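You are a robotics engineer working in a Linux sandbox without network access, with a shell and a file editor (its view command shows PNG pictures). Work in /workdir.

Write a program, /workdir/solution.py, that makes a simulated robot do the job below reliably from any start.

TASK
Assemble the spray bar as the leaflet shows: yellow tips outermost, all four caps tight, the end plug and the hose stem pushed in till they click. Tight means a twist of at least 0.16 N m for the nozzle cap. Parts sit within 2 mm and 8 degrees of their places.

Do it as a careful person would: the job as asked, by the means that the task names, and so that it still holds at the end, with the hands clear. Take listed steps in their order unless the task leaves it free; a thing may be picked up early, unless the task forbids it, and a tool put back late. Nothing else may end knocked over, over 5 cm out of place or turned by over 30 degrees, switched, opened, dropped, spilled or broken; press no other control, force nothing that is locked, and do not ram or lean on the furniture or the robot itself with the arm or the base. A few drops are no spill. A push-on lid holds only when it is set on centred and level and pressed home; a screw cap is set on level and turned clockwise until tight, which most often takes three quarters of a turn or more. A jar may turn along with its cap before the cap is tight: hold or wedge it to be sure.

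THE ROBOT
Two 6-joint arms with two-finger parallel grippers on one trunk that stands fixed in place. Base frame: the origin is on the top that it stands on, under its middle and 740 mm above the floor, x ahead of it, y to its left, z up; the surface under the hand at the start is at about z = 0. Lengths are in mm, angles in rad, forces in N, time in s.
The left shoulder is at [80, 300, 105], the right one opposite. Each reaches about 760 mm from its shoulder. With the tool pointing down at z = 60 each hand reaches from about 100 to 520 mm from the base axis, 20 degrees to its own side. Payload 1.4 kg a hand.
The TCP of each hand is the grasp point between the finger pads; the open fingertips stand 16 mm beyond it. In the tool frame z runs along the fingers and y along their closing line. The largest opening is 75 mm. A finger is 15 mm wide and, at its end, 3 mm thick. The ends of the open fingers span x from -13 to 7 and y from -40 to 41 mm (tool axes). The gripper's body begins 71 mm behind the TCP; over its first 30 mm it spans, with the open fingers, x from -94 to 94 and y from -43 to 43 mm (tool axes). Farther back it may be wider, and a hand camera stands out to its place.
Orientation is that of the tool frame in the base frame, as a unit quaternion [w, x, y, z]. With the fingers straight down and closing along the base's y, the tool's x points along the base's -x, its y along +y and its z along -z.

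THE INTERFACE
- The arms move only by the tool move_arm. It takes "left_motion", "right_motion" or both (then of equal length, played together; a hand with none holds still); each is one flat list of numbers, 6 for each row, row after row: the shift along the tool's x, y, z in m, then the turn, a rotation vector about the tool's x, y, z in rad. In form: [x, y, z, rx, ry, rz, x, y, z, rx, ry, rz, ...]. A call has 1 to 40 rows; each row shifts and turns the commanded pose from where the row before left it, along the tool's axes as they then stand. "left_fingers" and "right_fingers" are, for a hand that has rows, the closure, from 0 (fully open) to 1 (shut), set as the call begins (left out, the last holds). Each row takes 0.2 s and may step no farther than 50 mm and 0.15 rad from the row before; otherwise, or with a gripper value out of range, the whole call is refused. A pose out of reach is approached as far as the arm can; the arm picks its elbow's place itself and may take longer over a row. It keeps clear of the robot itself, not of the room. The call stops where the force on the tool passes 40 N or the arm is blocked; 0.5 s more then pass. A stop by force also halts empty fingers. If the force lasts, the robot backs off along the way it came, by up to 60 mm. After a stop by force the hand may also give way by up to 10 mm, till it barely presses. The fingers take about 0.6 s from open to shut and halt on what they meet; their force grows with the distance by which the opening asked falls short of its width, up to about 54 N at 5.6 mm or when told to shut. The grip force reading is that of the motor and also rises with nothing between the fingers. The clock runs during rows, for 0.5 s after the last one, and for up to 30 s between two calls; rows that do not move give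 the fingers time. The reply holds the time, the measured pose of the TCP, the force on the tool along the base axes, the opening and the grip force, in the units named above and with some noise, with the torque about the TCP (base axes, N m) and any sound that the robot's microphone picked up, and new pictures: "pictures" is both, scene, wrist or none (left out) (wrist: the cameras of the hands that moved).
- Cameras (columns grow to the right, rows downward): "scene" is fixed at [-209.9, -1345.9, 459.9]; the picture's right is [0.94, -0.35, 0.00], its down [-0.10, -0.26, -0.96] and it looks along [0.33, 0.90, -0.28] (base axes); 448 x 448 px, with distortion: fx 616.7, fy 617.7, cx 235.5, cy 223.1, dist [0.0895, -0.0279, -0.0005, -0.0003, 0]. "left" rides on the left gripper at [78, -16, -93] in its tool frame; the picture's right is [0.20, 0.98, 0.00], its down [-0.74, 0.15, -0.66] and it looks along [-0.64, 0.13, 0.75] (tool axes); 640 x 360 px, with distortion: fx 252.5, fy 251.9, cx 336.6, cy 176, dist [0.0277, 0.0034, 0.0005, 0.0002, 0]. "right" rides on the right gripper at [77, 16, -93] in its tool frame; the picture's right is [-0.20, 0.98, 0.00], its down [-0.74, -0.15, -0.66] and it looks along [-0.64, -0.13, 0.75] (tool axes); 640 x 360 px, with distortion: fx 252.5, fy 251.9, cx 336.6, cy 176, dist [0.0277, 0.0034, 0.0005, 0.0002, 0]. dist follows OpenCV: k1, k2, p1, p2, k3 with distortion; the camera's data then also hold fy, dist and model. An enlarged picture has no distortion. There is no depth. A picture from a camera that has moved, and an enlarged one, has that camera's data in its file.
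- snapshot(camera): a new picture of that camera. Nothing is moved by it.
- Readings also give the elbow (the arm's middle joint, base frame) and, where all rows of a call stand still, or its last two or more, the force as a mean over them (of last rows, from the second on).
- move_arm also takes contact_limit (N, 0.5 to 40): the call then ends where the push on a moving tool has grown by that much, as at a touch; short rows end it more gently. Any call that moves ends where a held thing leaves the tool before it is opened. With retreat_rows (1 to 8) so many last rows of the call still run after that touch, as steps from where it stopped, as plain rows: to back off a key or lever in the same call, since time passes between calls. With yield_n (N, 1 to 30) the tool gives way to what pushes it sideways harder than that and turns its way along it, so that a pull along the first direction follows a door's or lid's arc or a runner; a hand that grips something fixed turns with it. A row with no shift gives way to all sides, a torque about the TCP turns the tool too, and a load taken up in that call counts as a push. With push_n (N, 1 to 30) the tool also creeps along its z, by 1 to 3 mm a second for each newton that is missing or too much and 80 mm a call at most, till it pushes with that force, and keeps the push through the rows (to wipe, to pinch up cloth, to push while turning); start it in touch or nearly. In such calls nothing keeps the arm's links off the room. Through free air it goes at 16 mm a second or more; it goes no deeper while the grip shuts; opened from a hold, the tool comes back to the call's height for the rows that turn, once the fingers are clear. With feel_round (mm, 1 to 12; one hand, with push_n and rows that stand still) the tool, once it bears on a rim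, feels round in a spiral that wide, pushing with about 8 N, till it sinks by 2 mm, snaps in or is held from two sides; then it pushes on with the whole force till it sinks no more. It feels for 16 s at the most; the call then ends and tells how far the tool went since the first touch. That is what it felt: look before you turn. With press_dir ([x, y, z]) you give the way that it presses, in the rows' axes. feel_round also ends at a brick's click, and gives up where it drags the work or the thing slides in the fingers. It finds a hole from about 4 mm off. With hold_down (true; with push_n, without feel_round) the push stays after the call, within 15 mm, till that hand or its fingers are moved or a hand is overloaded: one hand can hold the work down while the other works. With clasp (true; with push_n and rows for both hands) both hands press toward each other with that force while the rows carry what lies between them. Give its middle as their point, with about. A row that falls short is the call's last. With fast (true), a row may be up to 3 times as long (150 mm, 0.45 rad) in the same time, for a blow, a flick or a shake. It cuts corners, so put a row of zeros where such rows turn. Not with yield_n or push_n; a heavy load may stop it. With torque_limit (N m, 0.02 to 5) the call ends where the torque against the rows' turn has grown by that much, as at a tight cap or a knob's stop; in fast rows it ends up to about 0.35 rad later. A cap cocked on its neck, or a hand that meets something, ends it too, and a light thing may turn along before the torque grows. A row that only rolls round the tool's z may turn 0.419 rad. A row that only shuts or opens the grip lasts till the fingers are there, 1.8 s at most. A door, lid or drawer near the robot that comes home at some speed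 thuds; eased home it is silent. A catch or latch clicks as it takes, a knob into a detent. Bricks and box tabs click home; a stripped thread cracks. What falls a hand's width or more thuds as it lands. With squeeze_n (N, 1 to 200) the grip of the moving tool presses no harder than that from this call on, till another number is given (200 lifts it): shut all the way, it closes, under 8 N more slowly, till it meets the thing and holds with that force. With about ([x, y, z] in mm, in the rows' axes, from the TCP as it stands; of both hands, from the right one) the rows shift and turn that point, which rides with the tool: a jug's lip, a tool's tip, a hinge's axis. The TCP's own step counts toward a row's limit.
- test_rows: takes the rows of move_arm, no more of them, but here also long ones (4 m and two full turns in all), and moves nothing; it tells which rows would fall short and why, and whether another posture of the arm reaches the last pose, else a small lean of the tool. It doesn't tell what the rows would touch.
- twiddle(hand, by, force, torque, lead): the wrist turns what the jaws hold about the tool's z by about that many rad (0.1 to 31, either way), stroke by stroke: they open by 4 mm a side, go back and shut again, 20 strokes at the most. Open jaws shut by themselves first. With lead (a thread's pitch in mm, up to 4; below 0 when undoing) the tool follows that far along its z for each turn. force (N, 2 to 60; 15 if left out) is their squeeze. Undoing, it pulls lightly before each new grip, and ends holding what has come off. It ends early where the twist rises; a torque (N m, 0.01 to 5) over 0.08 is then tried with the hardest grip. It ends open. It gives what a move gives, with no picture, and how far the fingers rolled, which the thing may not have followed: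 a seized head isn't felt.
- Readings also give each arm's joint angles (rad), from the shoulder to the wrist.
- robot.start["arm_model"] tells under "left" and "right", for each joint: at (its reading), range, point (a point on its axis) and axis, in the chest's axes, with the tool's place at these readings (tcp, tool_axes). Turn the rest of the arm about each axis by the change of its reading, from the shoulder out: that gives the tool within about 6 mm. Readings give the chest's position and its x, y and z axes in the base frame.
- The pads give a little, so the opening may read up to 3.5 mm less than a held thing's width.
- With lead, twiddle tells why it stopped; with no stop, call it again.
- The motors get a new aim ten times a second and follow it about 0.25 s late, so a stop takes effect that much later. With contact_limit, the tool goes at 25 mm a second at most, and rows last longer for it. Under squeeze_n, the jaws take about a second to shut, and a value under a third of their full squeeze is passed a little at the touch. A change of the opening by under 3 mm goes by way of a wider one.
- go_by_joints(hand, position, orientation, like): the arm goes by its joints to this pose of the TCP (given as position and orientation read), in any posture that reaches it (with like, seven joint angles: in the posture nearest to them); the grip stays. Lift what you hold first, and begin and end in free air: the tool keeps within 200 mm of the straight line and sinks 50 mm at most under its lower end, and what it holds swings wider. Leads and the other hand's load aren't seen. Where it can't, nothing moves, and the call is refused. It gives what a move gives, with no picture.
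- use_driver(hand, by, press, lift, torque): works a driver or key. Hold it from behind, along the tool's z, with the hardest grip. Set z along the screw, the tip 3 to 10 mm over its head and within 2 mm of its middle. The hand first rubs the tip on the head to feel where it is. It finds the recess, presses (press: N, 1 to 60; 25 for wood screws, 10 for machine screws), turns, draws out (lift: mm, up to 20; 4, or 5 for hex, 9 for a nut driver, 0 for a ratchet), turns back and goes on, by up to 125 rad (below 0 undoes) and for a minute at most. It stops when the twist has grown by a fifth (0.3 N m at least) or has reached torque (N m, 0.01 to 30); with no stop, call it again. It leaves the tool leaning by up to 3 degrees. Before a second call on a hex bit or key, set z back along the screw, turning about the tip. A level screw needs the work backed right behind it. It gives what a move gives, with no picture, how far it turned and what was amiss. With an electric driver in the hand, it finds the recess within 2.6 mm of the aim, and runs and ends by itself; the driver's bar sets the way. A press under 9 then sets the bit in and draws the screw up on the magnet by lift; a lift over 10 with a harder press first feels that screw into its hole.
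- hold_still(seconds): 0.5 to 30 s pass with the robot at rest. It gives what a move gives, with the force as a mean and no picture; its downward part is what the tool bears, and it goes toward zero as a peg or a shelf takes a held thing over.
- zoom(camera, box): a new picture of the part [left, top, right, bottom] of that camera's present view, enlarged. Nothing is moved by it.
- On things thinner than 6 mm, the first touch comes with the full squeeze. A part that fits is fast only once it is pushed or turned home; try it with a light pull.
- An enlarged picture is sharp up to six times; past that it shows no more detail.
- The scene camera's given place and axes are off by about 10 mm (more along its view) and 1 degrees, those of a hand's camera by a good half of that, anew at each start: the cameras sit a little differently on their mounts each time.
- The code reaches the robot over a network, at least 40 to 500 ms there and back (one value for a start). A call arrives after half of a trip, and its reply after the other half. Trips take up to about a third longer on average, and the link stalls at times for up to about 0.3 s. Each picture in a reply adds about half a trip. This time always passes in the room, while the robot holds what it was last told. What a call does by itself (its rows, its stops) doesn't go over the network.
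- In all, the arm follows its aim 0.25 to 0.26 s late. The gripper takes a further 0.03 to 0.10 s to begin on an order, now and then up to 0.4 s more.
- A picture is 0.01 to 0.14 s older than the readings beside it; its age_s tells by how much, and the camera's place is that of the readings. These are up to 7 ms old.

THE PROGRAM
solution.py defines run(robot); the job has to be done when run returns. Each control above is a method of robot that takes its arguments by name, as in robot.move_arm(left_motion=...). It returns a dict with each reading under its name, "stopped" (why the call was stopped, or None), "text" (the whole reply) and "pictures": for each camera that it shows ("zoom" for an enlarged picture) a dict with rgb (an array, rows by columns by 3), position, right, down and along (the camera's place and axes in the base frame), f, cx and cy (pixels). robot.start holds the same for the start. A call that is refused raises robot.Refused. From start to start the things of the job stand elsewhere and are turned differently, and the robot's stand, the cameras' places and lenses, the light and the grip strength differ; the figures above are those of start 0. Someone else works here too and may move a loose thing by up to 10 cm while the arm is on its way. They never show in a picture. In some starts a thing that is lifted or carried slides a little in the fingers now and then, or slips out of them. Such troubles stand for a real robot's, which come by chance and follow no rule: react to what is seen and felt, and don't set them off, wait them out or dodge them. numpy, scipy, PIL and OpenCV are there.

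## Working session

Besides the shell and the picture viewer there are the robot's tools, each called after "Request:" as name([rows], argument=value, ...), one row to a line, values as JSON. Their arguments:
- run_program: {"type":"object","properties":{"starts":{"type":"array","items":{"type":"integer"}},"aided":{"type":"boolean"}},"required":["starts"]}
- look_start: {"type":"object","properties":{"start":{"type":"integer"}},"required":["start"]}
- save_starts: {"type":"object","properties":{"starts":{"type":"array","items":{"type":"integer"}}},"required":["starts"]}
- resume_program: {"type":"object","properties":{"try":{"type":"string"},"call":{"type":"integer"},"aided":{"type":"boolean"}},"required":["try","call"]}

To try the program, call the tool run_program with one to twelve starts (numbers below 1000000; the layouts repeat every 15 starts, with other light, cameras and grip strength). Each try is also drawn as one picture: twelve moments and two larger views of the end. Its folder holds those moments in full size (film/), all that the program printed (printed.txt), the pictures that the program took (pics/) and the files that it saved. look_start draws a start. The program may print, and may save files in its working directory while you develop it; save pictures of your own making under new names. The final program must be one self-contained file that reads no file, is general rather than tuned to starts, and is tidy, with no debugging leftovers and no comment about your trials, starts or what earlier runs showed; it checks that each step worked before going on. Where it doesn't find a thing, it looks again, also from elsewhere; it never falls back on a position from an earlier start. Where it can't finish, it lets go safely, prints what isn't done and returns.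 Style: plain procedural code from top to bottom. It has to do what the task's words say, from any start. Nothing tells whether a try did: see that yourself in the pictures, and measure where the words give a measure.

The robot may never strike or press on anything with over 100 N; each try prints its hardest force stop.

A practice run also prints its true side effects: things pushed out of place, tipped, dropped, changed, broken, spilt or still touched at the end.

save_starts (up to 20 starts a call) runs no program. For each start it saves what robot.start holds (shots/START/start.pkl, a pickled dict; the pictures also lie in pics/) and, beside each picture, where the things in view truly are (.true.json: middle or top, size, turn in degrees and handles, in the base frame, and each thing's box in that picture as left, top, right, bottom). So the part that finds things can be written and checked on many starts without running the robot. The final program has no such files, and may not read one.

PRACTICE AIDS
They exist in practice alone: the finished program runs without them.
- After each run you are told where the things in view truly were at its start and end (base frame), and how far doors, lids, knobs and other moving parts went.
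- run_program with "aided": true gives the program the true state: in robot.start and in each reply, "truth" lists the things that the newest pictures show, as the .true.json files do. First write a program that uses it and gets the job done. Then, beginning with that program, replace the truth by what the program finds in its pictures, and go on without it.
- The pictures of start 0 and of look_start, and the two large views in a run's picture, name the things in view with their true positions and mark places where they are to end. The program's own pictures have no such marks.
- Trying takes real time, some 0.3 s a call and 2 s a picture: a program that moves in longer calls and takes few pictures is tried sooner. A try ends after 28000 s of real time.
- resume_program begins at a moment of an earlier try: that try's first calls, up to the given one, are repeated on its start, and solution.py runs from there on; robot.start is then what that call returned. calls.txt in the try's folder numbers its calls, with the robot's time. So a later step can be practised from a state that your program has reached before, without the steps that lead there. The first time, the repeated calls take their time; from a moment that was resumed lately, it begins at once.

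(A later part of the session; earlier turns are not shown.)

```bash
cd /workdir; cat src/00*.py src/10_geometry.py src/20_shapes.py src/30_pictures.py 2>/dev/null
```

```text
import itertools

import cv2
import numpy as np
from scipy import ndimage
from scipy.spatial.transform import Rotation

# ---------------------------------------------------------------- geometry
# Lengths are in mm, angles in rad. A pose is a pair (position, 3 x 3 matrix of axes).

SIDE = {'left': 1, 'right': -1}
OTHER = {'left': 'right', 'right': 'left'}
UP = np.array([0., 0., 1.])
DOWN = np.diag([-1., 1., -1.])
HALF = np.pi / 2
JOINT_LOW = np.array([-2.583, -1.536, 0.035, -1.536, 0.035, -2.059])
JOINT_HIGH = np.array([2.583, 2.059, 3.054, 1.536, 3.107, 2.059])
UPPER_ARM, FOREARM, WRIST, HAND = 264.07, np.array([-60., 0., 245.]), 74., np.array([44., 0., 166.3])


def turn(vector):
    return cv2.Rodrigues(np.array(vector, float))[0]


def turn_vector(matrix):
    return Rotation.from_matrix(matrix).as_rotvec()


def rot_x(a):
    c, s = np.cos(a), np.sin(a)
    return np.array([[1, 0, 0], [0, c, -s], [0, s, c]])


def rot_y(a):
    c, s = np.cos(a), np.sin(a)
    return np.array([[c, 0, s], [0, 1, 0], [-s, 0, c]])


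def rot_z(a):
    c, s = np.cos(a), np.sin(a)
    return np.array([[c, -s, 0], [s, c, 0], [0, 0, 1]])


def norm(v):
    return float(np.linalg.norm(v))


def unit(v):
    return np.array(v, float) / norm(v)


def wrap(a, period=2 * np.pi):
    return (a + period / 2) % period - period / 2


def angle_between(a, b):
    return float(np.arccos(np.clip(unit(a) @ unit(b), -1, 1)))


def relative(frame, pose):
    """A pose in the axes of a frame."""
    return (pose[0] - frame[0]) @ frame[1], frame[1].T @ pose[1]


def holding_at(in_hand, position, axes):
    """The pose of the tool that puts what rides on it at this pose."""
    tool = axes @ in_hand[1].T
    return position - tool @ in_hand[0], tool


def tool_axes(yaw, lean=0.):
    """Fingers down, the camera looking toward yaw; lean swings the fingertips that way."""
    return rot_z(yaw) @ rot_y(-lean) @ DOWN


def arm_foot(hand):
    return np.array([60., 300. * SIDE[hand], 105.])


def arm_chain(hand, q):
    """Shoulder, elbow, the two wrist joints, the TCP and the tool's axes at the joint angles q."""
    swing, pitch = rot_z(q[0]), q[1] + q[2] + q[3]
    shoulder = arm_foot(hand) + swing @ [20., 0., 0.]
    elbow = shoulder + swing @ rot_y(q[1]) @ [0., 0., UPPER_ARM]
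    wrist = elbow + swing @ rot_y(q[1] + q[2]) @ FOREARM
    neck = wrist + swing @ rot_y(pitch) @ [0., 0., WRIST]
    axes = swing @ rot_y(pitch) @ rot_x(q[4] - HALF) @ rot_z(q[5])
    return shoulder, elbow, wrist, neck, neck + axes @ HAND, axes


def forward(hand, q):
    return arm_chain(hand, q)[4:]


def inverse(hand, position, axes, margin=0.):
    """Joint angles of a pose, or None if it is out of reach or within margin of a joint's end."""
    neck = position - axes @ HAND - arm_foot(hand)
    swing = np.arctan2(neck[1], neck[0])
    m = rot_z(-swing) @ axes
    pitch = np.arctan2(m[0, 2], m[2, 2]) % (2 * np.pi)
    out = np.hypot(neck[0], neck[1]) - 20 - WRIST * np.sin(pitch)
    high = neck[2] - WRIST * np.cos(pitch)
    fore = norm(FOREARM)
    k = (out * out + high * high - UPPER_ARM ** 2 - fore ** 2) / (2 * UPPER_ARM * fore)
    if abs(k) > 1:
        return None
    bend = np.arccos(k)
    q1 = np.arctan2(out, high) - np.arctan2(fore * np.sin(bend), UPPER_ARM + fore * k)
    q2 = bend + np.arctan2(-FOREARM[0], FOREARM[2])
    q = np.array([swing, q1, q2, pitch - q1 - q2, HALF - np.arcsin(np.clip(m[1, 2], -1, 1)),
                  np.arctan2(m[1, 0], m[1, 1])])
    return q if np.all(q > JOINT_LOW + margin) and np.all(q < JOINT_HIGH - margin) else None


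def mirrored(q):
    return np.array([-q[0], q[1], q[2], q[3], np.pi - q[4], -q[5]])


def read_pose(reply, hand):
    w, x, y, z = reply[hand + '_orientation']
    return np.array(reply[hand + '_position'], float), Rotation.from_quat([x, y, z, w]).as_matrix()




# ---------------------------------------------------------------- shapes
# A shape is a list of convex pieces, each a cloud of points; z runs along the part's axis.

def round_piece(*rings, sides=40, phase=0.):
    a = phase + np.arange(sides) * 2 * np.pi / sides
    return np.vstack([np.c_[r * np.cos(a), r * np.sin(a), np.full(sides, float(z))] for r, z in rings])


def box_piece(x, y, z):
    return np.array([[a, b, c] for a in x for b in y for c in z], float)


FINGER = ((16., 5.4, -6.25, 2.8), (-12.9, 7., -28.2, 6.7), (-58., 8., -51., 24.5))  # z, front, back, thickness


def finger_shape(opening):
    cuts = [np.array([(front, 0, z), (back, 0, z), (front, thick, z), (back, 2.8, z)]) + [0, opening / 2, 0]
            for z, front, back, thick in FINGER]
    return [np.vstack(cuts[k:k + 2]) * [1, side, 1] for k in (0, 1) for side in (-1, 1)]


def hexagon(low, high):
    return round_piece((10.9, low), (11.45, low + 0.5), (11.45, high - 0.5), (10.9, high), sides=6, phase=HALF)


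# Each part's origin is the middle of the end that goes in first.
FILTER_BODY = round_piece((4.3, 0), (5.15, 0.9), (5.15, 22))
FILTER_RING = round_piece((8.45, 22), (8.75, 22.3), (8.75, 29.45), (8.2, 30))
SHAPE = {
    'filter': [FILTER_BODY, FILTER_RING],
    'tip': [round_piece((2.6, 0), (3.45, 0.85), (3.45, 6)), round_piece((8.4, 5.9), (8.75, 6.25), (8.75, 8.5), (8.4, 8.85)),
            round_piece((5.97, 8.85), (5.97, 19.1), (4.07, 21))],
    'cap': [round_piece((14.7, 0), (14.8, 0.3), (14.85, 21.9)), box_piece((14, 20.8), (-1.85, 1.85), (2.4, 20.9)),
            box_piece((-20.8, -14), (-1.85, 1.85), (2.4, 20.9))],
    'plug': [round_piece((3.9, 0), (5, 1.1), (5, 13)), hexagon(13, 33)],
    'stem': [round_piece((4.75, 0), (5.92, 1.2), (5.92, 13)), hexagon(13, 33), round_piece((5.1, 33), (5.6, 46), (4.6, 51))]}
SOCKET_NECK = round_piece((11.3, -9.5), (11.3, -24))
PORT = round_piece((11.22, 0), (11.22, -5))
PORT_PIPE = round_piece((10.2, -5), (10.2, -16))
PORT_NOSE = round_piece((10.2, 0), (10.2, 1))
CAP_HOLE = [round_piece((6.7, 22), (6.7, 21.9))]
KIND = {'green': 'filter', 'red': 'tip', 'yellow': 'tip', 'black': 'cap', 'orange': 'plug', 'blue': 'stem'}
LENGTH = {'filter': 30., 'tip': 21., 'cap': 22., 'plug': 33., 'stem': 51.}
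RESTING_TILTS = {'filter': (0., 1.41, np.pi), 'tip': (0., 0.8, 1.82, np.pi), 'cap': (0.,), 'plug': (HALF,), 'stem': (HALF,)}

# The bar's frame: the origin on the table under its middle, y toward the orange end.
SOCKET_PLACES = np.array([[0., y, 76.] for y in (-117, -39, 39, 117)])
PORT_PLACES = {'blue': np.array([0., -165.5, 40.]), 'orange': np.array([0., 165.5, 40.])}


def layers_of(colour):
    """The outlines that a part of that colour is known by."""
    if colour == 'green':
        return [([FILTER_RING], 'green', 0, 30)]
    if colour == 'black':
        return [(SHAPE['cap'], 'black', 0, 22), (CAP_HOLE, 'any', 0, 22)]
    return [(SHAPE[KIND[colour]], colour, 0, 51)]


def placed(shape, position, axes):
    return [piece @ axes.T + position for piece in shape]


def middle_of(part):
    return part['position'] + part['axes'][:, 2] * LENGTH[part['kind']] / 2


def is_upright(part):
    return part['axes'][2, 2] > 0.95


def attitudes_at(tilt, count):
    """The axes of a part that rests at this tilt: for so many headings, unless it stands on end."""
    headings = np.arange(count if np.sin(tilt) > 0.1 else 1) * 2 * np.pi / count
    return [rot_z(heading) @ rot_y(tilt) for heading in headings]


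def lowest_point(kind, axes):
    return (np.vstack(SHAPE[kind]) @ axes[2]).min()


def ground_under(part):
    return part['position'][2] + lowest_point(part['kind'], part['axes'])


# ---------------------------------------------------------------- pictures

def white_of(rgb):
    """The colour of the grey table top, which fills most of a wrist picture."""
    pixels = rgb.reshape(-1, 3)[::11].astype(np.float32)
    bright = pixels.mean(1)
    grey = (bright > np.percentile(bright, 45)) & (np.ptp(pixels, axis=1) < 0.25 * bright)
    return np.median(pixels[grey if grey.sum() > 100 else slice(None)], 0)


def project(view, points):
    d = (np.asarray(points, float) - view['place']) @ view['axes']
    x = d[..., :2] / np.maximum(d[..., 2:], 1.)
    r2 = np.minimum((x * x).sum(-1, keepdims=True), 6.)
    k = view['dist']
    tangential = 2 * x * (x @ [k[3], k[2]])[..., None] + r2 * [k[3], k[2]]
    return (x * (1 + k[0] * r2 + k[1] * r2 * r2) + tangential) * view['f'] + view['centre']


def sight(view, pixel):
    """The direction, in the camera's axes and with z = 1, that a pixel looks in."""
    k = np.array([[view['f'][0], 0, view['centre'][0]], [0, view['f'][1], view['centre'][1]], [0, 0, 1]])
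    return np.r_[cv2.undistortPoints(np.array(pixel, float).reshape(1, 1, 2), k, view['dist']).ravel(), 1.]


def on_level(view, pixel, z):
    ray = view['axes'] @ sight(view, pixel)
    return view['place'] + ray * (z - view['place'][2]) / min(ray[2], -1e-3)


def sample(image, pixels):
    return ndimage.map_coordinates(image, [pixels[..., 1], pixels[..., 0]], order=1, mode='nearest')


def in_picture(view, pixels, border=2):
    rows, columns = view['rgb'].shape[:2]
    return np.all((pixels > border) & (pixels < [columns - 1 - border, rows - 1 - border]), -1)


TINT = {'green': (-.5, 1, -.5), 'red': (1, -.5, -.5), 'yellow': (.5, .5, -1), 'brass': (1, 0, -1),
        'orange': (1, -1.5, .5), 'blue': (-1, 0, 1)}


def tint(view, colour):
    """An image that is high where that colour is and flat over greys; for black, high where it is dark and dull."""
    if colour not in view['cache']:
        rgb = cv2.GaussianBlur(view['rgb'], (0, 0), 0.7)
        if colour == 'lit or shaded green':
            excess = np.maximum(rgb[..., 1] - rgb[..., ::2].max(2), 0)
            view['cache'][colour] = 0.5 * np.tanh(7 * excess / (rgb.mean(2) + 0.03))
        else:
            view['cache'][colour] = rgb @ np.float32(TINT[colour]) if colour in TINT else rgb.min(2) - 2 * rgb.max(2)
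    return view['cache'][colour]


def inside_hull(hull, pixels, margin):
    edge = np.roll(hull, -1, 0) - hull
    normal = np.c_[edge[:, 1], -edge[:, 0]] / np.maximum(np.linalg.norm(edge, axis=1, keepdims=True), 1e-9)
    return (pixels @ normal.T - (hull * normal).sum(1)).max(1) < margin


def hull_of(view, points):
    pixels = project(view, points)
    order = cv2.convexHull(pixels.astype(np.float32), returnPoints=False).ravel()
    return order, pixels[order]


def outline(view, shape, position, axes, hiding=(), spacing=None):
    """Points along the silhouette of a shape (in its own frame) and their outward normals in the picture."""
    hulls = [hull_of(view, piece @ axes.T + position) for piece in shape]
    covers = [hull_of(view, piece)[1] for piece in hiding]
    spacing = spacing or max(1.5, np.ptp(np.vstack([h for _, h in hulls]), axis=0).max() / 35)
    points, normals = [], []
    for i, (piece, (order, hull)) in enumerate(zip(shape, hulls)):
        edge = np.roll(hull, -1, 0) - hull
        length = np.maximum(np.linalg.norm(edge, axis=1), 1e-9)
        ends = np.cumsum(length)
        along = np.arange(spacing / 2, ends[-1], spacing)
        k = np.searchsorted(ends, along)
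        share = ((along - ends[k] + length[k]) / length[k])[:, None]
        point = piece[order][k] * (1 - share) + np.roll(piece[order], -1, 0)[k] * share
        pixel = hull[k] + edge[k] * share
        keep = in_picture(view, pixel)
        if 'hidden' in view:
            keep &= sample(view['hidden'], pixel) == 0
        for j, (_, other) in enumerate(hulls):
            if j != i:
                keep &= ~inside_hull(other, pixel, 0.5 * spacing)
        for cover in covers:
            keep &= ~inside_hull(cover, pixel, view['f'][0] / 130)
        points.append(point[keep])
        normals.append((np.c_[edge[:, 1], -edge[:, 0]] / length[:, None])[k][keep])
    return np.vstack(points), np.vstack(normals)


def find_edges(view, colour, pixels, normals, reach):
    """Along each normal, the offset of the steepest fall of a colour (for 'any': of any change), and its size."""
    step = max(0.5, reach / 20)
    offsets = np.arange(-reach - step, reach + 1.5 * step, step)
    profile = sample(tint(view, colour), pixels[:, None] + normals[:, None] * offsets[:, None])
    fall = ndimage.gaussian_filter1d(profile, max(0.6, 0.6 / step), axis=1, order=1, mode='nearest') / -step
    if colour == 'any':
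        fall = np.abs(fall)
    weighted = fall * np.exp(-0.5 * (offsets / reach) ** 2)
    k = weighted[:, 1:-1].argmax(1) + 1
    rows = np.arange(len(k))
    a, b, c = fall[rows, k - 1], fall[rows, k], fall[rows, k + 1]
    fine = np.clip(0.5 * (a - c) / np.minimum(a - 2 * b + c, -1e-9), -0.5, 0.5)
    return offsets[k] + fine * step, b


def fit_shape(view, layers, position, axes, shift_sd, turn_sd, reach=3., hiding=()):
    """Move a pose until its outlines lie on the picture's edges.

    layers holds (shape, colour, lowest z, highest z of the outline to use), the hindmost first. shift_sd (base
    axes) and turn_sd (the part's axes) tell how far the pose may stray. Returns the pose, the share of the
    outline that lies on an edge (match) and the length of that share in mm (seen)."""
    start, start_axes = position, axes
    position, axes = np.array(position, float), np.array(axes, float)
    scale = view['f'][0] / max((position - view['place']) @ view['axes'][:, 2], 30.)
    weight = 1 / np.r_[np.broadcast_to(shift_sd, 3), np.broadcast_to(turn_sd, 3)] ** 2
    noise = max(0.25, 0.08 * scale)
    for shrink in (1., 0.7, 0.45, 0.3, 0.2, 0.15):
        span = max(reach * shrink * scale, 0.7 * scale, 2.)
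        points, normals, offsets, falls = [], [], [], []
        for k, (shape, colour, low, high) in enumerate(layers):
            in_front = [piece for layer in layers[k + 1:] for piece in placed(layer[0], position, axes)]
            point, normal = outline(view, shape, position, axes, [*hiding, *in_front])
            within = (point[:, 2] >= low) & (point[:, 2] <= high)
            point, normal = point[within], normal[within]
            if len(point):
                colour = 'lit or shaded green' if colour == 'green' and shrink > 0.4 else colour
                offset, fall = find_edges(view, colour, project(view, point @ axes.T + position), normal, span)
                points.append(point), normals.append(normal), offsets.append(offset)
                falls.append(np.clip(fall / np.clip(np.percentile(fall, 70), 0.004, 0.03) * 3, 0, 1) ** 2 * (fall > 0.002))
        if sum(map(len, points)) < 8:
            return dict(position=start, axes=start_axes, match=0., seen=0.)
        points, normals, offsets, falls = map(np.concatenate, (points, normals, offsets, falls))
        pixels = project(view, points @ axes.T + position)
        moved = [points @ axes.T + position + 0.01 * e for e in np.eye(3)]
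        moved += [points @ (axes @ turn(1e-3 * e)).T + position for e in np.eye(3)]
        slope = np.stack([((project(view, m) - pixels) * normals).sum(1) for m in moved], 1) / ([0.01] * 3 + [1e-3] * 3)
        strayed = np.r_[position - start, turn_vector(start_axes.T @ axes)]
        change, tolerance = np.zeros(6), max(span / 3, 2.5 * noise)
        for _ in range(4):
            miss = offsets - slope @ change
            trust = falls / (1 + (miss / tolerance) ** 2) ** 2 / noise ** 2 * min(1., 30 / len(miss))
            info = slope.T @ (slope * trust[:, None])
            change = np.linalg.solve(info + np.diag(weight), slope.T @ (trust * offsets) - weight * strayed)
            tolerance = max(0.6 * tolerance, 2.5 * noise)
        position, axes = position + change[:3], axes @ turn(change[3:])
    good = (np.abs(offsets - slope @ change) < max(0.8, 0.3 * scale)) & (falls > 0.3)
    steps = np.linalg.norm(np.diff(pixels, axis=0), axis=1)
    return dict(position=position, axes=axes, match=float(good.mean()), seen=good.sum() * np.median(steps) / scale)
```

```bash
cd /workdir; cat src/35_spots.py src/40_calibration.py src/45_map.py src/50_motion.py
```

```text
def colour_masks(view):
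    if 'masks' not in view['cache']:
        hue, full, bright = cv2.split(cv2.cvtColor(cv2.GaussianBlur(view['rgb'], (0, 0), 0.6), cv2.COLOR_RGB2HSV))
        lit = bright > 0.1
        view['cache']['masks'] = {
            'green': lit & (hue > 100) & (hue < 170) & (full > 0.3),
            'red': lit & ((hue > 340) | (hue < 10)) & (full > 0.45),
            'orange': lit & (hue >= 10) & (hue < 26) & (full > 0.55),
            'gold': (bright > 0.2) & (hue >= 26) & (hue < 62) & (full > 0.4),
            'blue': lit & (hue > 205) & (hue < 240) & (full > 0.5)}
        view['cache']['hue'], view['cache']['full'] = hue, full
    return view['cache']['masks']


def colour_blobs(view):
    """Patches of the parts' colours: colour, middle (pixels), area (pixels), outline, whether wholly in view."""
    found = []
    for colour, mask in colour_masks(view).items():
        for contour in cv2.findContours(mask.astype(np.uint8), cv2.RETR_EXTERNAL, cv2.CHAIN_APPROX_NONE)[0]:
            if len(contour) < 12:
                continue
            left, top, wide, high = cv2.boundingRect(contour)
            window = (slice(top, top + high), slice(left, left + wide))
            filled = np.zeros((high, wide), np.uint8)
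            cv2.drawContours(filled, [contour], -1, 1, -1, offset=(-left, -top))
            own = (filled > 0) & mask[window]
            hue, full = np.median(view['cache']['hue'][window][own]), np.percentile(view['cache']['full'][window][own], 70)
            name = colour if colour != 'gold' else 'yellow' if (hue - 41) / 5 + (full - 0.7) / 0.12 > 0 else 'brass'
            rows, columns = np.nonzero(filled)
            found.append(dict(colour=name, pixel=np.array([columns.mean() + left, rows.mean() + top]), area=len(rows), hue=hue, full=full,
                              contour=contour[:, 0].astype(float), whole=bool(in_picture(view, contour[:, 0], 0).all())))
    return found


def blob_size(view, blob, z):
    """The square root of a blob's area in mm, were it at height z."""
    ray = sight(view, blob['pixel'])
    return np.sqrt(blob['area']) * norm(on_level(view, blob['pixel'], z) - view['place']) / view['f'][0] / norm(ray) ** 1.5


# ---------------------------------------------------------------- calibration
# The readings come from the motors. Per arm, these numbers turn them into the true pose of the hand:
# joint offsets (6), sag per N m of gravity (5), shift of the arm (3), its tilt (2), shift and turn of the
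# camera on its mount (3 + 3).

CAMERA_PLACE = {'left': np.array([77.8, -16., -94.2]), 'right': np.array([76.7, 16., -91.4])}
ERROR_SD = np.r_[[0.009] * 3, [0.04] * 3, 0.0007, 0.0007, [0.005] * 3, 10., 4., 3., [0.006] * 2, [5.] * 3, [0.008] * 3]
SAG, SHIFT, TILT, MOUNT, MOUNT_TURN = slice(6, 11), slice(11, 14), slice(14, 16), slice(16, 19), slice(19, 22)


def camera_axes(hand):
    s = SIDE[hand]
    given = np.array([[0.203 * s, 0.979, 0.], [-0.7385, 0.153 * s, -0.657], [-0.643, 0.1335 * s, 0.754]])
    return Rotation.from_matrix(given.T).as_matrix()


def joint_lines(hand, q):
    """A point on each joint's axis, the axes, and the torque that gravity puts on each joint (N m)."""
    shoulder, elbow, wrist, neck, _, axes = arm_chain(hand, q)
    across = rot_z(q[0])[:, 1]
    points = np.array([arm_foot(hand), shoulder, elbow, wrist, neck, neck])
    lines = np.array([UP, across, across, across, rot_z(q[0]) @ rot_y(q[1] + q[2] + q[3])[:, 0], axes[:, 2]])
    weights = np.array([12., 10., 4., 4., 8.])
    centres = np.array([(shoulder + elbow) / 2, (elbow + wrist) / 2, wrist, neck, neck + axes @ [10., 0., 60.]])
    torque = [lines[j] @ np.cross(weights[k:] @ (centres[k:] - points[j]), -UP) / 1000
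              for j, k in enumerate((0, 0, 1, 3, 4, 4))]
    return points, lines, np.array(torque)


def true_hand(hand, errors, q):
    """The true pose of the hand at the read joint angles q."""
    position, axes = forward(hand, q + errors[:6] + np.r_[0, errors[SAG]] * joint_lines(hand, q)[2])
    tilt = turn(np.r_[errors[TILT], 0])
    return arm_foot(hand) + tilt @ (position - arm_foot(hand)) + errors[SHIFT], tilt @ axes


def true_camera(hand, errors, q):
    position, axes = true_hand(hand, errors, q)
    return position + axes @ (CAMERA_PLACE[hand] + errors[MOUNT]), axes @ turn(errors[MOUNT_TURN]) @ camera_axes(hand)


def camera_slopes(hand, q):
    """How the camera shifts and turns (two 3 x n matrices) with each of the arm's errors."""
    points, lines, torque = joint_lines(hand, q)
    position, axes = forward(hand, q)
    place = position + axes @ CAMERA_PLACE[hand]
    shift, spin = np.zeros((3, len(ERROR_SD))), np.zeros((3, len(ERROR_SD)))
    shift[:, :6], spin[:, :6] = np.cross(lines, place - points).T, lines.T
    shift[:, SAG], spin[:, SAG] = shift[:, 1:6] * torque[1:], spin[:, 1:6] * torque[1:]
    shift[:, SHIFT] = np.eye(3)
    shift[:, TILT], spin[:, TILT] = np.cross(np.eye(3)[:2], place - arm_foot(hand)).T, np.eye(3)[:, :2]
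    shift[:, MOUNT], spin[:, MOUNT_TURN] = axes, axes
    return shift, spin




# ---------------------------------------------------------------- the map
# Coloured patches seen from many sides give both the arms' errors and the places of things.

SPOT = {'green': (26., 10., 24.), 'red': (11.5, 10., 24.), 'yellow': (11.5, 10., 24.), 'orange': (11., 17., 34.),
        'blue': (11., 17., 38.), 'brass': (64.5, 17., 34.)}


def spots_of(view):
    """The blobs of a view that have the size of a part or a socket, each with the way the camera looks at it."""
    spots = []
    for blob in colour_blobs(view):
        height, least, most = SPOT[blob['colour']]
        ray = unit(sight(view, blob['pixel']))
        if blob['whole'] and (view['axes'] @ ray)[2] < -0.4 and least < blob_size(view, blob, height) < most:
            spots.append(dict(colour=blob['colour'], ray=ray, view=view, blob=blob))
    return spots


def settle_views(errors, views):
    for view in views:
        view['place'], view['axes'] = true_camera(view['hand'], errors[view['hand']], view['q'])


def error_columns(hand):
    return slice(0, len(ERROR_SD)) if hand == 'left' else slice(len(ERROR_SD), 2 * len(ERROR_SD))


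def riding_slope(view, point):
    """How a point that rides with the camera moves with the errors of both arms."""
    shift, spin = view['slopes']
    slope = np.zeros((3, 2 * len(ERROR_SD)))
    slope[:, error_columns(view['hand'])] = shift + np.cross(spin.T, point - view['place']).T
    return slope


def spot_place(spot):
    view = spot['view']
    ray = view['axes'] @ spot['ray']
    return view['place'] + ray * (SPOT[spot['colour']][0] - view['place'][2]) / ray[2]


def rough_errors(views, spots):
    """The errors that draw like-coloured spots of different views together."""
    errors = np.zeros(2 * len(ERROR_SD))
    weight = np.tile(1 / ERROR_SD ** 2, 2)
    pairs = np.array([[a['colour'] == b['colour'] and a['view'] is not b['view'] for a in spots] for b in spots])
    for tolerance in (25, 25, 18, 14, 10, 8, 6, 5, 4, 4):
        settle_views({hand: errors[error_columns(hand)] for hand in SIDE}, views)
        places = np.array([spot_place(spot) for spot in spots])
        rays = places - [spot['view']['place'] for spot in spots]
        slopes = np.array([(np.eye(3) - np.outer(ray, UP) / ray[2])[:2] @ riding_slope(spot['view'], place)
                           for spot, place, ray in zip(spots, places, rays)])
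        pull = pairs * np.exp(-0.5 * (np.linalg.norm(places[:, None] - places, axis=2) / tolerance) ** 2)
        total = np.sqrt(pull.sum(1) + 1)
        pull = pull / np.outer(total, total) / (0.3 * tolerance) ** 2
        net = np.diag(pull.sum(1)) - pull
        errors -= np.linalg.solve(sum(slopes[:, k].T @ net @ slopes[:, k] for k in (0, 1)) + np.diag(weight),
                                  sum(slopes[:, k].T @ net @ places[:, k] for k in (0, 1)) + weight * errors)
    return {hand: errors[error_columns(hand)] for hand in SIDE}


def gather(spots, reach=9.):
    """Groups of like-coloured spots that fall on one place, the best attested first."""
    places = np.array([spot_place(spot) for spot in spots])
    near = (np.linalg.norm(places[:, None] - places, axis=2) < reach) & [[a['colour'] == b['colour'] for a in spots] for b in spots]
    groups = []
    while near.any():
        members = near[near.sum(1).argmax()].copy()
        groups.append([spot for spot, member in zip(spots, members) if member])
        near[members], near[:, members] = False, False
    return groups


def sighting(view, point, info):
    """A point as that view sees it: its place and its information matrix in the camera's axes."""
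    return dict(hand=view['hand'], q=view['q'], slopes=view['slopes'], point=(point - view['place']) @ view['axes'],
                info=view['axes'].T @ info @ view['axes'])


def mark_of(group):
    """A landmark from a group of spots."""
    colour, sightings = group[0]['colour'], []
    for spot in group:
        place, view = spot_place(spot), spot['view']
        sd = np.hypot(0.6, 0.002 * norm(place - view['place'])) * (1 if colour in ('green', 'red', 'yellow') else 2.5)
        ray = view['axes'] @ spot['ray']
        sightings.append(sighting(view, place, (np.eye(3) - np.outer(ray, ray)) / sd ** 2))
    return dict(colour=colour, position=np.median([spot_place(spot) for spot in group], 0), height=SPOT[colour][0],
                height_sd=4. if colour == 'brass' else 1., sightings=sightings)


def adjust(job, rounds):
    """Improve the arms' errors and the landmarks together, from all sightings."""
    size = 2 * len(ERROR_SD)
    for _ in range(rounds):
        errors = np.r_[job['errors']['left'], job['errors']['right']]
        weight = np.concatenate([1 / job['prior'][hand][1] ** 2 for hand in SIDE])
        normal, pull = np.diag(weight), weight * (np.concatenate([job['prior'][hand][0] for hand in SIDE]) - errors)
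        cameras, steps = {}, []
        for mark in job['marks']:
            sink = (mark['height'] - mark['position'][2]) / mark['height_sd']
            own = np.diag([1e-4, 1e-4, 1 / mark['height_sd'] ** 2 / (1 + sink * sink / 9) ** 2 + 1e-4])
            own_pull, cross = own @ UP * sink * mark['height_sd'], np.zeros((size, 3))
            for seen in mark['sightings']:
                if id(seen['q']) not in cameras:
                    cameras[id(seen['q'])] = true_camera(seen['hand'], job['errors'][seen['hand']], seen['q'])
                place, axes = cameras[id(seen['q'])]
                miss, info = place + axes @ seen['point'] - mark['position'], axes @ seen['info'] @ axes.T
                info = info / (1 + miss @ info @ miss / 9) ** 2
                slope = riding_slope(dict(seen, place=place), mark['position'])
                normal, pull = normal + slope.T @ info @ slope, pull - slope.T @ info @ miss
                own, own_pull, cross = own + info, own_pull + info @ miss, cross + slope.T @ info
            mark['spread'] = np.linalg.inv(own)
            normal, pull = normal - cross @ mark['spread'] @ cross.T, pull + cross @ mark['spread'] @ own_pull
            steps.append((own_pull, cross))
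        change = np.linalg.solve(normal, pull)
        job['errors'] = {hand: (errors + change)[error_columns(hand)] for hand in SIDE}
        for mark, (own_pull, cross) in zip(job['marks'], steps):
            mark['position'] = mark['position'] + mark['spread'] @ (own_pull + cross.T @ change)


def measure_mount(job, hand, views):
    """Find the camera's true place on the hand from the outline of the open fingers, which all views share."""
    errors = job['errors'][hand]
    place, axes = CAMERA_PLACE[hand] + errors[MOUNT], turn(errors[MOUNT_TURN]) @ camera_axes(hand)
    steady = np.percentile([view['rgb'] for view in views if view['hand'] == hand], 75, axis=0).astype(np.float32)
    view = dict(views[0], rgb=steady, place=place, axes=axes, cache={})
    rail = [box_piece((-100, 12), (-90, 90), (-70, -45))]
    fit = fit_shape(view, [(finger_shape(75.), 'black', -45, 16)], np.zeros(3), np.eye(3), 4., 0.004, 8., rail)
    if fit['match'] > 0.7:
        mean, sd = job['prior'][hand]
        mean[MOUNT], sd[MOUNT] = fit['axes'].T @ (place - fit['position']) - CAMERA_PLACE[hand], 0.5
        mean[MOUNT_TURN], sd[MOUNT_TURN] = turn_vector(fit['axes'].T @ turn(errors[MOUNT_TURN])), 0.003
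    return fit['match']


# ---------------------------------------------------------------- moving and looking

def move(job, **arguments):
    """Move the arms, keep the readings, and note whether a latch was last heard to take or to give."""
    job['reply'] = job['robot'].move_arm(**arguments)
    took, gave = (job['reply']['text'].rfind(sound) for sound in ('snap', 'pop'))
    if took != gave:
        job['clicked'] = took > gave
    return job['reply']


def joints_now(job, hand):
    return inverse(hand, *read_pose(job['reply'], hand), -1.)


def hand_pose(job, hand):
    return true_hand(hand, job['errors'][hand], joints_now(job, hand))


def joints_for(job, hand, position, axes, margin=0.02):
    """The readings at which the hand truly has that pose, or None if it is out of reach."""
    errors = job['errors'][hand]
    level = turn(np.r_[errors[TILT], 0]).T
    q = inverse(hand, arm_foot(hand) + level @ (position - errors[SHIFT] - arm_foot(hand)), level @ axes, -0.2)
    if q is None:
        return None
    q = q - errors[:6]
    if np.any(q < JOINT_LOW + margin) or np.any(q > JOINT_HIGH - margin):
        return None
    return q - np.r_[0, errors[SAG]] * joint_lines(hand, q)[2]


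def rows_along(hand, path):
    poses = [forward(hand, q) for q in path]
    rows = [np.r_[a[1].T @ (b[0] - a[0]) / 1000, turn_vector(a[1].T @ b[1])] for a, b in zip(poses, poses[1:])]
    return np.reshape(rows, (-1, 6))


def sweep(hand, start, end, count=1):
    """Joint angles from start to end, easing in and out, in steps that make allowed rows."""
    while True:
        share = np.linspace(0, 1, count + 1)[:, None]
        path = start + (end - start) * (0.5 * share + 0.25 - 0.25 * np.cos(np.pi * share))
        rows = rows_along(hand, path)
        excess = max(np.linalg.norm(rows[:, :3], axis=1).max() / 0.045, np.linalg.norm(rows[:, 3:], axis=1).max() / 0.14)
        if excess <= 1:
            return list(path)
        count = max(count + 1, int(count * excess))


def play(job, paths, rest=3, pictures='none', **options):
    """Take each hand along its joint angles, then let it come to rest."""
    rows = {hand: np.vstack([rows_along(hand, path), np.zeros((rest, 6))]) for hand, path in paths.items()}
    count = max(map(len, rows.values()))
    for first in range(0, count, 40):
        motions = {hand + '_motion': np.vstack([r, np.zeros((count - len(r), 6))])[first:first + 40].ravel().tolist()
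                   for hand, r in rows.items()}
        reply = move(job, pictures=pictures if first + 40 >= count else 'none', **motions, **options)
        if reply['stopped']:
            break
    return reply


def given_pose(picture):
    axes = np.array([picture['right'], picture['down'], picture['along']], float).T
    return np.array(picture['position'], float), Rotation.from_matrix(axes).as_matrix()


def view_of(job, hand, picture, white=None):
    """A picture, white-balanced, with the true pose of the camera that took it."""
    q = inverse(hand, *holding_at(job['mount'][hand], *given_pose(picture)), -1.)
    white = white_of(picture['rgb']) if white is None else white
    view = dict(hand=hand, q=q, slopes=camera_slopes(hand, q), white=white, cache={},
                rgb=picture['rgb'].astype(np.float32) * np.float32(0.6 / white),
                f=np.array([picture['f'], picture.get('fy', picture['f'])], float),
                centre=np.array([picture['cx'], picture['cy']], float), dist=np.array(picture.get('dist', np.zeros(5)), float))
    settle_views(job['errors'], [view])
    return view


def camera_now(job, hand):
    place, axes = true_camera(hand, job['errors'][hand], joints_now(job, hand))
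    return dict(job['lens'][hand], place=place, axes=axes)


def close_up(job, hand, points, border=6.):
    """An enlarged view of these points, with a border in mm around them."""
    camera = camera_now(job, hand)
    pixels = project(camera, points)
    half = np.ptp(pixels, axis=0) / 2 + border * camera['f'][0] / norm(np.mean(points, 0) - camera['place'])
    half = np.clip(max(half[0], half[1] * 16 / 9), 54, 320) * np.array([1, 9 / 16])
    middle = np.clip((pixels.min(0) + pixels.max(0)) / 2, half, [640, 360] - half)
    reply = job['robot'].zoom(camera=hand, box=[int(round(v)) for v in np.r_[middle - half, middle + half]])
    return view_of(job, hand, reply['pictures']['zoom'], camera['white'])
```

```bash
cd /workdir; cat src/55_room.py src/60_survey.py src/62_find.py
```

```text
# ---------------------------------------------------------------- keeping clear
# A solid is a box whose edges along z are rounded: middle, axes, half sizes, radius.

def block(origin, axes, x, y, z, radius=1.):
    low, high = np.array([x, y, z], float).T
    return origin + axes @ (low + high) / 2, axes, (high - low) / 2 - [radius, radius, 0], radius


def post(origin, axes, radius, low, high):
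    return block(origin, axes, (-radius, radius), (-radius, radius), (low, high), radius)


def fixed_solids(job):
    """The table, the robot's pole and feet, the bar with its racks, and the leaflet."""
    zero, square = np.zeros(3), np.eye(3)
    solids = [block(zero, square, (-900, 900), (-1500, 1500), (-200, 0)), post(zero, square, 48, 0, 65),
              post(90 * UP, rot_y(-0.33), 28, -40, 800)]
    for hand in SIDE:
        foot = (arm_foot(hand) + job['errors'][hand][SHIFT]) * [1, 1, 0]
        solids += [block(foot, square, (-37, 37), (-101, 101), (-50, 4)), post(foot, square, 58, 0, 125)]
    bar = job['bar']
    solids += [block(*bar, (-31, 31), (-124, 124), (-50, 7)), block(*bar, (-12.5, 12.5), (-150, 150), (27.5, 52.5))]
    solids.append(post(bar[0] + 40 * UP, bar[1] @ rot_x(HALF), 11.2, -165.5, 165.5))
    solids += [post(bar[0] + bar[1] @ place, square, 12, -24, 0) for place in SOCKET_PLACES]
    for side, height in ((1, 28), (-1, 16)):
        solids += [block(*bar, (-22, 22), (78 * side - 6, 78 * side + 6), (0, 59)),
                   block(*bar, (-136, -104), (125 * side - 92, 125 * side + 92), (-50, height)),
                   block(*bar, (-132, -108), (125 * side - 114, 125 * side + 114), (-50, 5))]
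    return solids + [block(*job['leaflet'], (-16, 150), (-226, 226), (-20, 345))]


def part_solids(part):
    if not part['known'] and (part['kind'] == 'cap' or not is_upright(part)):
        return [post(middle_of(part) * [1, 1, 0], np.eye(3), 21 if part['kind'] == 'cap' else 27, 0, 22)]
    solids = []
    for piece in SHAPE[part['kind']]:
        low, high = piece.min(0), piece.max(0)
        radius = np.linalg.norm(piece[:, :2], axis=1).max()
        solids.append(block(part['position'], part['axes'], *zip(low, high)) if len(piece) == 8
                      else post(part['position'], part['axes'], radius, low[2], high[2]))
    return solids


def room(job, without=None):
    """All solids but those of one part, as arrays."""
    solids = fixed_solids(job) + [s for part in job['parts'] if part is not without for s in part_solids(part)]
    return [np.array(column) for column in zip(*solids)]


def distances(solids, points):
    middle, axes, half, radius = solids
    over = np.abs((points[None] - middle[:, None]) @ axes) - half[:, None]
    flat = np.hypot(np.maximum(over[..., 0], 0), np.maximum(over[..., 1], 0)) - radius[:, None]
    return np.hypot(np.maximum(flat, 0), np.maximum(over[..., 2], 0)) + np.minimum(np.maximum(flat, over[..., 2]), 0)


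def clearance(solids, balls):
    """The least gap between the solids and these balls (x, y, z, radius)."""
    middle = balls[:, :3].mean(0)
    span = (np.linalg.norm(balls[:, :3] - middle, axis=1) + balls[:, 3]).max()
    near = distances(solids, middle[None])[:, 0] < span + 40
    return min(40., (distances([column[near] for column in solids], balls[:, :3]) - balls[:, 3]).min(initial=40.))


def hidden_by(view, solids, point):
    """The mask of those solids that stand on the camera's side of a point."""
    rows, columns = view['rgb'].shape[:2]
    pixels, mask = np.mgrid[:rows, :columns].reshape(2, -1).T[:, ::-1], np.zeros(rows * columns, bool)
    gap = distances(solids, point + np.vstack([np.zeros(3), np.eye(3)]))
    in_front = (gap[:, 0] > 3) & (gap[:, 0] < 90) & ((gap[:, 1:] - gap[:, :1]) @ (view['place'] - point) < -gap[:, 0])
    for middle, axes, half, radius in zip(*(column[in_front] for column in solids)):
        rim = round_piece((radius + 1, -half[2] - 1), (radius + 1, half[2] + 1), sides=16, phase=np.pi / 16)
        corners = (rim + np.sign(rim) * half * [1, 1, 0]) @ axes.T + middle
        depth = (corners - view['place']) @ view['axes'][:, 2] - 15
        cuts = [a + (b - a) * da / (da - db) for a, da in zip(corners, depth) for b, db in zip(corners, depth) if da > 0 > db]
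        if depth.max() > 0:
            mask |= inside_hull(hull_of(view, np.vstack([corners[depth > 0], *cuts]))[1], pixels, 0)
    return np.uint8(mask.reshape(rows, columns))


def view_past(job, hand, points, border, middle, without):
    """An enlarged view in which is marked what known things hide of the one with that middle."""
    view = close_up(job, hand, points, border)
    solids = room(dict(job, parts=[part for part in job['parts'] if part['known']]), without)
    view['hidden'] = hidden_by(view, solids, middle)
    return view


def finger_balls():
    balls = []
    for z in (16, 12, 7, 1, -6, -13, -23, -34, -46, -58):
        front, thick = (np.interp(-z, [-cut[0] for cut in FINGER], [cut[k] for cut in FINGER]) for k in (1, 3))
        back = np.interp(-z, (-16, 12.9, 71), (-6.3, -30, -92))
        spare = max(0., -z) / 12
        for x in np.linspace(back, front, int((front - back) / (4 + 2 * spare)) + 2):
            balls += [(x, 0, z, spare), (x, np.interp(x, (back, front), (min(thick, 8), thick)), z, spare)]
    return np.array(balls)


FINGER_BALLS = finger_balls()
BODY_BALLS = np.array([(x, y, -80, 24) for x in (-76, -40, -4) for y in (-42, 0, 42)]
                      + [(-44, 0, -120, 38), (-44, 0, -166, 40), (20, 0, -112, 18), (52, 0, -112, 18)], float)


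def hand_balls(hand, opening, held=None):
    """The hand, and what it holds, as balls in the tool's frame."""
    finger = FINGER_BALLS + [0, opening / 2, 0, 0]
    balls = [finger, finger * [1, -1, 1, 1], BODY_BALLS, [(86, -16 * SIDE[hand], -102, 27)]]
    if held:
        steps = np.arange(4, LENGTH[held['kind']], 7)[:, None]
        position, axes = held['in hand']
        balls.append(np.c_[position + steps * axes[:, 2], np.full(len(steps), 21. if held['kind'] == 'cap' else 11.)])
    return np.vstack(balls)


def arm_clearance(job, solids, hand, q, balls):
    """The least gap round an arm at the joint angles q."""
    errors = job['errors'][hand]
    position, axes = true_hand(hand, errors, q)
    _, elbow, wrist, neck, _, _ = arm_chain(hand, q + errors[:6])
    across = rot_z(q[0]) @ rot_y(q[1] + q[2] + q[3])[:, 0]
    links = np.array([neck - 70 * across, neck, wrist, (2 * wrist + elbow) / 3, (wrist + 2 * elbow) / 3])
    return clearance(solids, np.vstack([np.c_[balls[:, :3] @ axes.T + position, balls[:, 3]],
                                        np.c_[links + errors[SHIFT], np.full(len(links), 42.)]]))


# Shoulder, elbow and wrist angles that carry the hand high over the table.
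DETOURS = ((0.2, 1.35, 1.45), (-0.3, 1.7, 1.45), (-0.9, 2.3, 1.45), (0.4, 1.0, 1.2))


def way_clearance(job, solids, hand, stops, balls):
    path = [q for a, b in zip(stops, stops[1:]) for q in np.linspace(a, b, int(np.abs(b - a).max() / 0.04) + 2)[1:]]
    return min(arm_clearance(job, solids, hand, q, balls) for q in path)


def way_to(job, hand, goal, opening):
    """Joint angles that lead to the goal clear of everything, directly or else over the top."""
    held, start = job['held'][hand], joints_now(job, hand)
    solids, balls = room(job, held), hand_balls(hand, opening, held)
    wanted = min(22., min(arm_clearance(job, solids, hand, q, balls) for q in (start, goal)) - 2)
    ways = [[start, goal]]
    for detour in DETOURS:
        first, last = (np.r_[q[0], detour, HALF, q[5]] for q in (start, goal))
        ways += [[start, (first + last) / 2, goal], [start, last, goal], [start, first, goal], [start, first, last, goal]]
    best = (-np.inf, None)
    for stops in ways:
        best = max(best, (way_clearance(job, solids, hand, stops, balls), stops), key=lambda pair: pair[0])
        if best[0] >= wanted:
            break
    stops = best[1]
    return [start] + [q for a, b in zip(stops, stops[1:]) for q in sweep(hand, a, b)[1:]]


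# ---------------------------------------------------------------- survey
# Joint angles of the right arm; the left arm takes their mirror images, half a round later.

RAISED = np.array([0, 0.2, 1.35, 1.45, HALF, 0])
PARKED = np.array([-0.9, 0.15, 1.35, 1.45, HALF, 0])
ROUND = np.array([(-1.57, -0.23, 1.69, 1.42, 1.43, 1.23), (-1.41, -0.27, 1.56, 1.38, 1.3, 1.79),
                  (-1.5, -0.1, 1.6, 1.48, 0.97, 1.7), (-0.94, -0.22, 1.58, 1.21, 1.21, 1.6),
                  (-0.95, -0.1, 1.6, 1.48, 0.97, 1.7), (-0.7, -0.31, 1.64, 1.46, 1.15, 1.),
                  (-0.4, -0.1, 1.6, 1.48, 0.97, 1.7), (0.1, -0.1, 1.6, 1.48, 0.97, 1.7),
                  (0.55, -0.1, 1.6, 1.48, 0.97, 1.7), (0.95, -0.35, 1.9, 1.48, 1.12, 1.5),
                  (0.9, -0.35, 1.95, 1.45, 1.57, 0.5), (0.6, 0.1, 1.6, 1.35, 1.57, 0.),
                  (0.5, 0.35, 1.35, 1.25, 1.77, -0.8), (0.9, 0.1, 1.6, 1.3, 2.17, -1.7),
                  (0.4, 0.1, 1.6, 1.3, 2.17, -1.7), (-0.2, -0.3, 1.9, 1.45, 2.12, -1.6),
                  (-0.7, -0.3, 1.9, 1.45, 2.12, -1.6), (-0.3, 0., 1.6, 1.4, 1.57, 0.)])


def sided(hand, q):
    return q if hand == 'right' else mirrored(q)


def swing_both(job, goals, pictures='none'):
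    count = max(len(sweep(hand, joints_now(job, hand), q)) for hand, q in goals.items()) - 1
    paths = {hand: sweep(hand, joints_now(job, hand), q, count) for hand, q in goals.items()}
    return play(job, paths, 3, pictures, left_fingers=0., right_fingers=0.)


def look_round(job):
    """Wide views of the whole table; each round takes them from slightly other places."""
    shifted = ROUND + [(0., -0.18, 0.15)[job['rounds'] % 3], 0, 0, 0, 0, 0]
    job['rounds'] += 1
    views = []
    swing_both(job, {hand: RAISED for hand in SIDE})
    for right, left in zip(shifted, np.roll(shifted, len(ROUND) // 2, 0)):
        pictures = swing_both(job, {'right': right, 'left': mirrored(left)}, 'wrist').get('pictures', {})
        views += [view_of(job, hand, pictures[hand]) for hand in SIDE if hand in pictures]
    swing_both(job, {hand: sided(hand, PARKED) for hand in SIDE})
    return views


def calibrate(job, views):
    spots = [spot for view in views for spot in spots_of(view)]
    job['errors'] = rough_errors(views, spots)
    settle_views(job['errors'], views)
    job['marks'] = [mark_of(group) for group in gather(spots) if len(group) > 1]
    adjust(job, 3)
    for hand in SIDE:
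        measure_mount(job, hand, views)
        own = [view for view in views if view['hand'] == hand]
        job['lens'][hand] = dict({key: own[0][key] for key in ('f', 'centre', 'dist')},
                                 white=np.median([view['white'] for view in own], 0))
    adjust(job, 6)
    settle_views(job['errors'], views)




def past_fingers(job, view):
    """Where in a wide view the open hand itself is not in the way."""
    rows, columns = view['rgb'].shape[:2]
    free = np.pad(np.ones((rows - 4, columns - 4), np.uint8), 2)
    pose = true_hand(view['hand'], job['errors'][view['hand']], view['q'])
    for piece in placed(finger_shape(75.) + [box_piece((-100, 12), (-75, 75), (-72, -52))], *pose):
        hull = np.int32(hull_of(view, piece)[1])
        cv2.polylines(cv2.fillConvexPoly(free, hull, 0), [hull], True, 0, 8)
    return free


def table_picture(job, views, grid):
    """The brightness at a grid of points: the median over the views that look down on them past the fingers."""
    layers = []
    for view in views:
        pixels, rays = project(view, grid), grid - view['place']
        x, y = pixels.astype(np.float32).transpose(2, 0, 1)
        grey = cv2.remap(-tint(view, 'black'), x, y, cv2.INTER_LINEAR)
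        free = cv2.remap(past_fingers(job, view), x, y, cv2.INTER_NEAREST) > 0
        steep = -rays[..., 2] > 0.6 * np.linalg.norm(rays, axis=2)
        layers.append(np.where(free & steep & (rays @ view['axes'][:, 2] > 30), grey, np.float32(9)))
    layers = np.sort(layers, axis=0)
    count = (layers < 9).sum(0)
    return np.where(count > 0, np.take_along_axis(layers, count[None] // 2, 0)[0], 0.6).astype(np.float32)


def table_grid(middle, half, step, z):
    x, y = np.meshgrid(*(np.arange(m - h, m + h, step) for m, h in zip(middle, half)), indexing='ij')
    return np.dstack([x, y, np.full(x.shape, float(z))])


def find_bar(job):
    """The bar's frame, from four brass landmarks in a row, or None."""
    brass = [mark['position'] for mark in job['marks'] if mark['colour'] == 'brass' and abs(mark['position'][2] - 64) < 12]
    for a in brass:
        for b in brass:
            if b[1] > a[1] and abs(norm(b - a) - 234) < 8:
                row = [min(brass, key=lambda p: norm(p - a - (b - a) * k / 3)) for k in range(4)]
                if np.abs(np.linalg.norm(np.diff(row, axis=0), axis=1) - 78).max() < 6:
                    along = 3 * (row[3] - row[0]) + row[2] - row[1]
                    return np.mean(row, 0) * [1, 1, 0], rot_z(np.arctan2(-along[0], along[1]))
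    return None


def find_leaflet(job, views):
    """The frame of the leaning leaflet: the middle of its white lower edge, z up its face."""
    grid = table_grid(job['bar'][0] + [190, 0, 0], (160, 460), 2., 0)
    picture, best = table_picture(job, views, grid), (-np.inf,)
    centre = np.array(picture.shape[::-1]) / 2
    for angle in np.arange(-20., 20.1, 0.5):
        warp = cv2.getRotationMatrix2D(centre.tolist(), angle, 1)
        level = cv2.warpAffine(picture, warp, picture.shape[::-1], borderMode=cv2.BORDER_REPLICATE)
        step = np.clip(level[5:] + level[4:-1] - level[1:-4] - level[:-5], -0.3, 0.3)
        score = cv2.blur(step, (210, 1), borderType=cv2.BORDER_CONSTANT)
        row, column = np.unravel_index(score.argmax(), score.shape)
        best = max(best, (score.max(), angle, tuple(cv2.invertAffineTransform(warp) @ [column, row + 2., 1.])))
    return grid[0, 0] + 2 * np.array([best[2][1], best[2][0], 0]), rot_z(-np.radians(best[1])) @ rot_y(0.6)


def within_station(job, point):
    local = (point - job['bar'][0]) @ job['bar'][1]
    return abs(local[1]) < 560 and -420 < local[0] < 320 and -8 < local[2] < 50


def hits(solids, start, end):
    """Whether the line between two points runs through a solid."""
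    return distances(solids, np.linspace(start, end, int(norm(end - start) / 6) + 2)).min() < 0


def coloured_parts(job, views):
    """Colour, place and number of sightings of the coloured parts on the table."""
    solids = [np.array(column) for column in zip(*fixed_solids(job)[-1:], *(
        post(job['bar'][0] + job['bar'][1] @ place, np.eye(3), 18, -14, 26) for place in [*SOCKET_PLACES, *PORT_PLACES.values()]))]
    spots = [spot for view in views for spot in spots_of(view)
             if spot['colour'] != 'brass' and not hits(solids, view['place'], spot_place(spot))]
    found = []
    for group in gather(spots, 16.) if spots else []:
        normal, pull = np.diag([0, 0, 0.02]), 0.02 * SPOT[group[0]['colour']][0] * UP
        for spot in group:
            ray = spot['view']['axes'] @ spot['ray']
            across = np.eye(3) - np.outer(ray, ray)
            normal, pull = normal + across, pull + across @ spot['view']['place']
        place = np.linalg.solve(normal, pull)
        if within_station(job, place) and all(norm(place - other) > 16 for colour, other, _ in found if colour == group[0]['colour']):
            found.append((group[0]['colour'], place, len(group)))
    return found


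def dark_parts(job, views):
    """The same for the caps, which show as dark patches away from the fixed things."""
    grid = table_grid(job['bar'][0] - [60, 0, 0], (360, 580), 2., 16)
    picture = table_picture(job, views, grid)
    around = cv2.medianBlur(np.uint8(np.clip(cv2.dilate(picture, np.ones((9, 9))), 0.4, 0.7) * 255), 41) / 255
    dark = np.float32(np.clip((0.66 - picture / around) / 0.14, 0, 1))
    solids = [np.array(column) for column in zip(*fixed_solids(job)[1:])]
    radius = np.hypot(*np.mgrid[-15:16, -15:16]) * 2
    core, rim = (cv2.filter2D(dark, -1, np.float32(ring / ring.sum())) for ring in (radius < 13, (radius > 22) & (radius < 29)))
    score, found = core - rim, []
    for row, column in np.argwhere((score > 0.3) & (core > 0.85) & (score == cv2.dilate(score, np.ones((13, 13))))):
        place = grid[row, column] - 5 * UP
        gaps = distances(solids, place + np.outer([-9, 1, 8], UP)).min(0)
        merit = 10 * score[row, column] - 5 * (gaps[0] < 2)
        if (merit > 3 and gaps[1:].min() > 4 and within_station(job, place) and norm(place[:2]) > 80
                and all(norm(place - other) > 20 for _, other, _ in found)):
            found.append(('black', place, merit))
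    return found


def supposed_part(colour, place):
    """A part found in the wide views, in the attitude that it most likely has."""
    kind = KIND[colour]
    standing = kind in ('tip', 'cap') or (kind == 'filter' and place[2] > 19)
    axes = np.eye(3) if standing else rot_y(HALF)
    position = place * [1, 1, 0] if standing else place - axes[:, 2] * LENGTH[kind] / 2
    return dict(kind=kind, colour=colour, position=position, axes=axes, known=False, place=None)


def list_parts(job, views):
    """Note the loose parts that the views show; tell whether those still needed are all among them."""
    found = coloured_parts(job, views) + dark_parts(job, views)
    found.sort(key=lambda item: -item[2] * 0.75 ** len(misses_near(job, item[1])))
    job['parts'], complete = [part for part in job['parts'] if part['place'] is not None], True
    for colour, places in STEPS:
        needed = len(open_places(job, colour, places))
        own = [supposed_part(colour, place) for other, place, _ in found if other == colour][:needed]
        job['parts'] += own
        complete &= len(own) == needed
        note(colour, needed, [(place.round(), round(n, 1)) for other, place, n in found if other == colour][:6])  # DEV
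    return complete


def search(job, views=()):
    """Find the loose parts, looking again from elsewhere while some are missing."""
    views = list(views) or look_round(job)
    for _ in range(2):
        if list_parts(job, views):
            break
        views += look_round(job)
    else:
        list_parts(job, views)
    job['lost'] = False


def map_station(job):
    """Calibrate the arms and find the bar, the leaflet and the parts; tell whether the bar was found."""
    views = []
    for _ in range(3):
        views += look_round(job)
        calibrate(job, views)
        job['bar'] = find_bar(job)
        if job['bar']:
            job['leaflet'] = find_leaflet(job, views)
            search(job, views)
            return True
    return False
```

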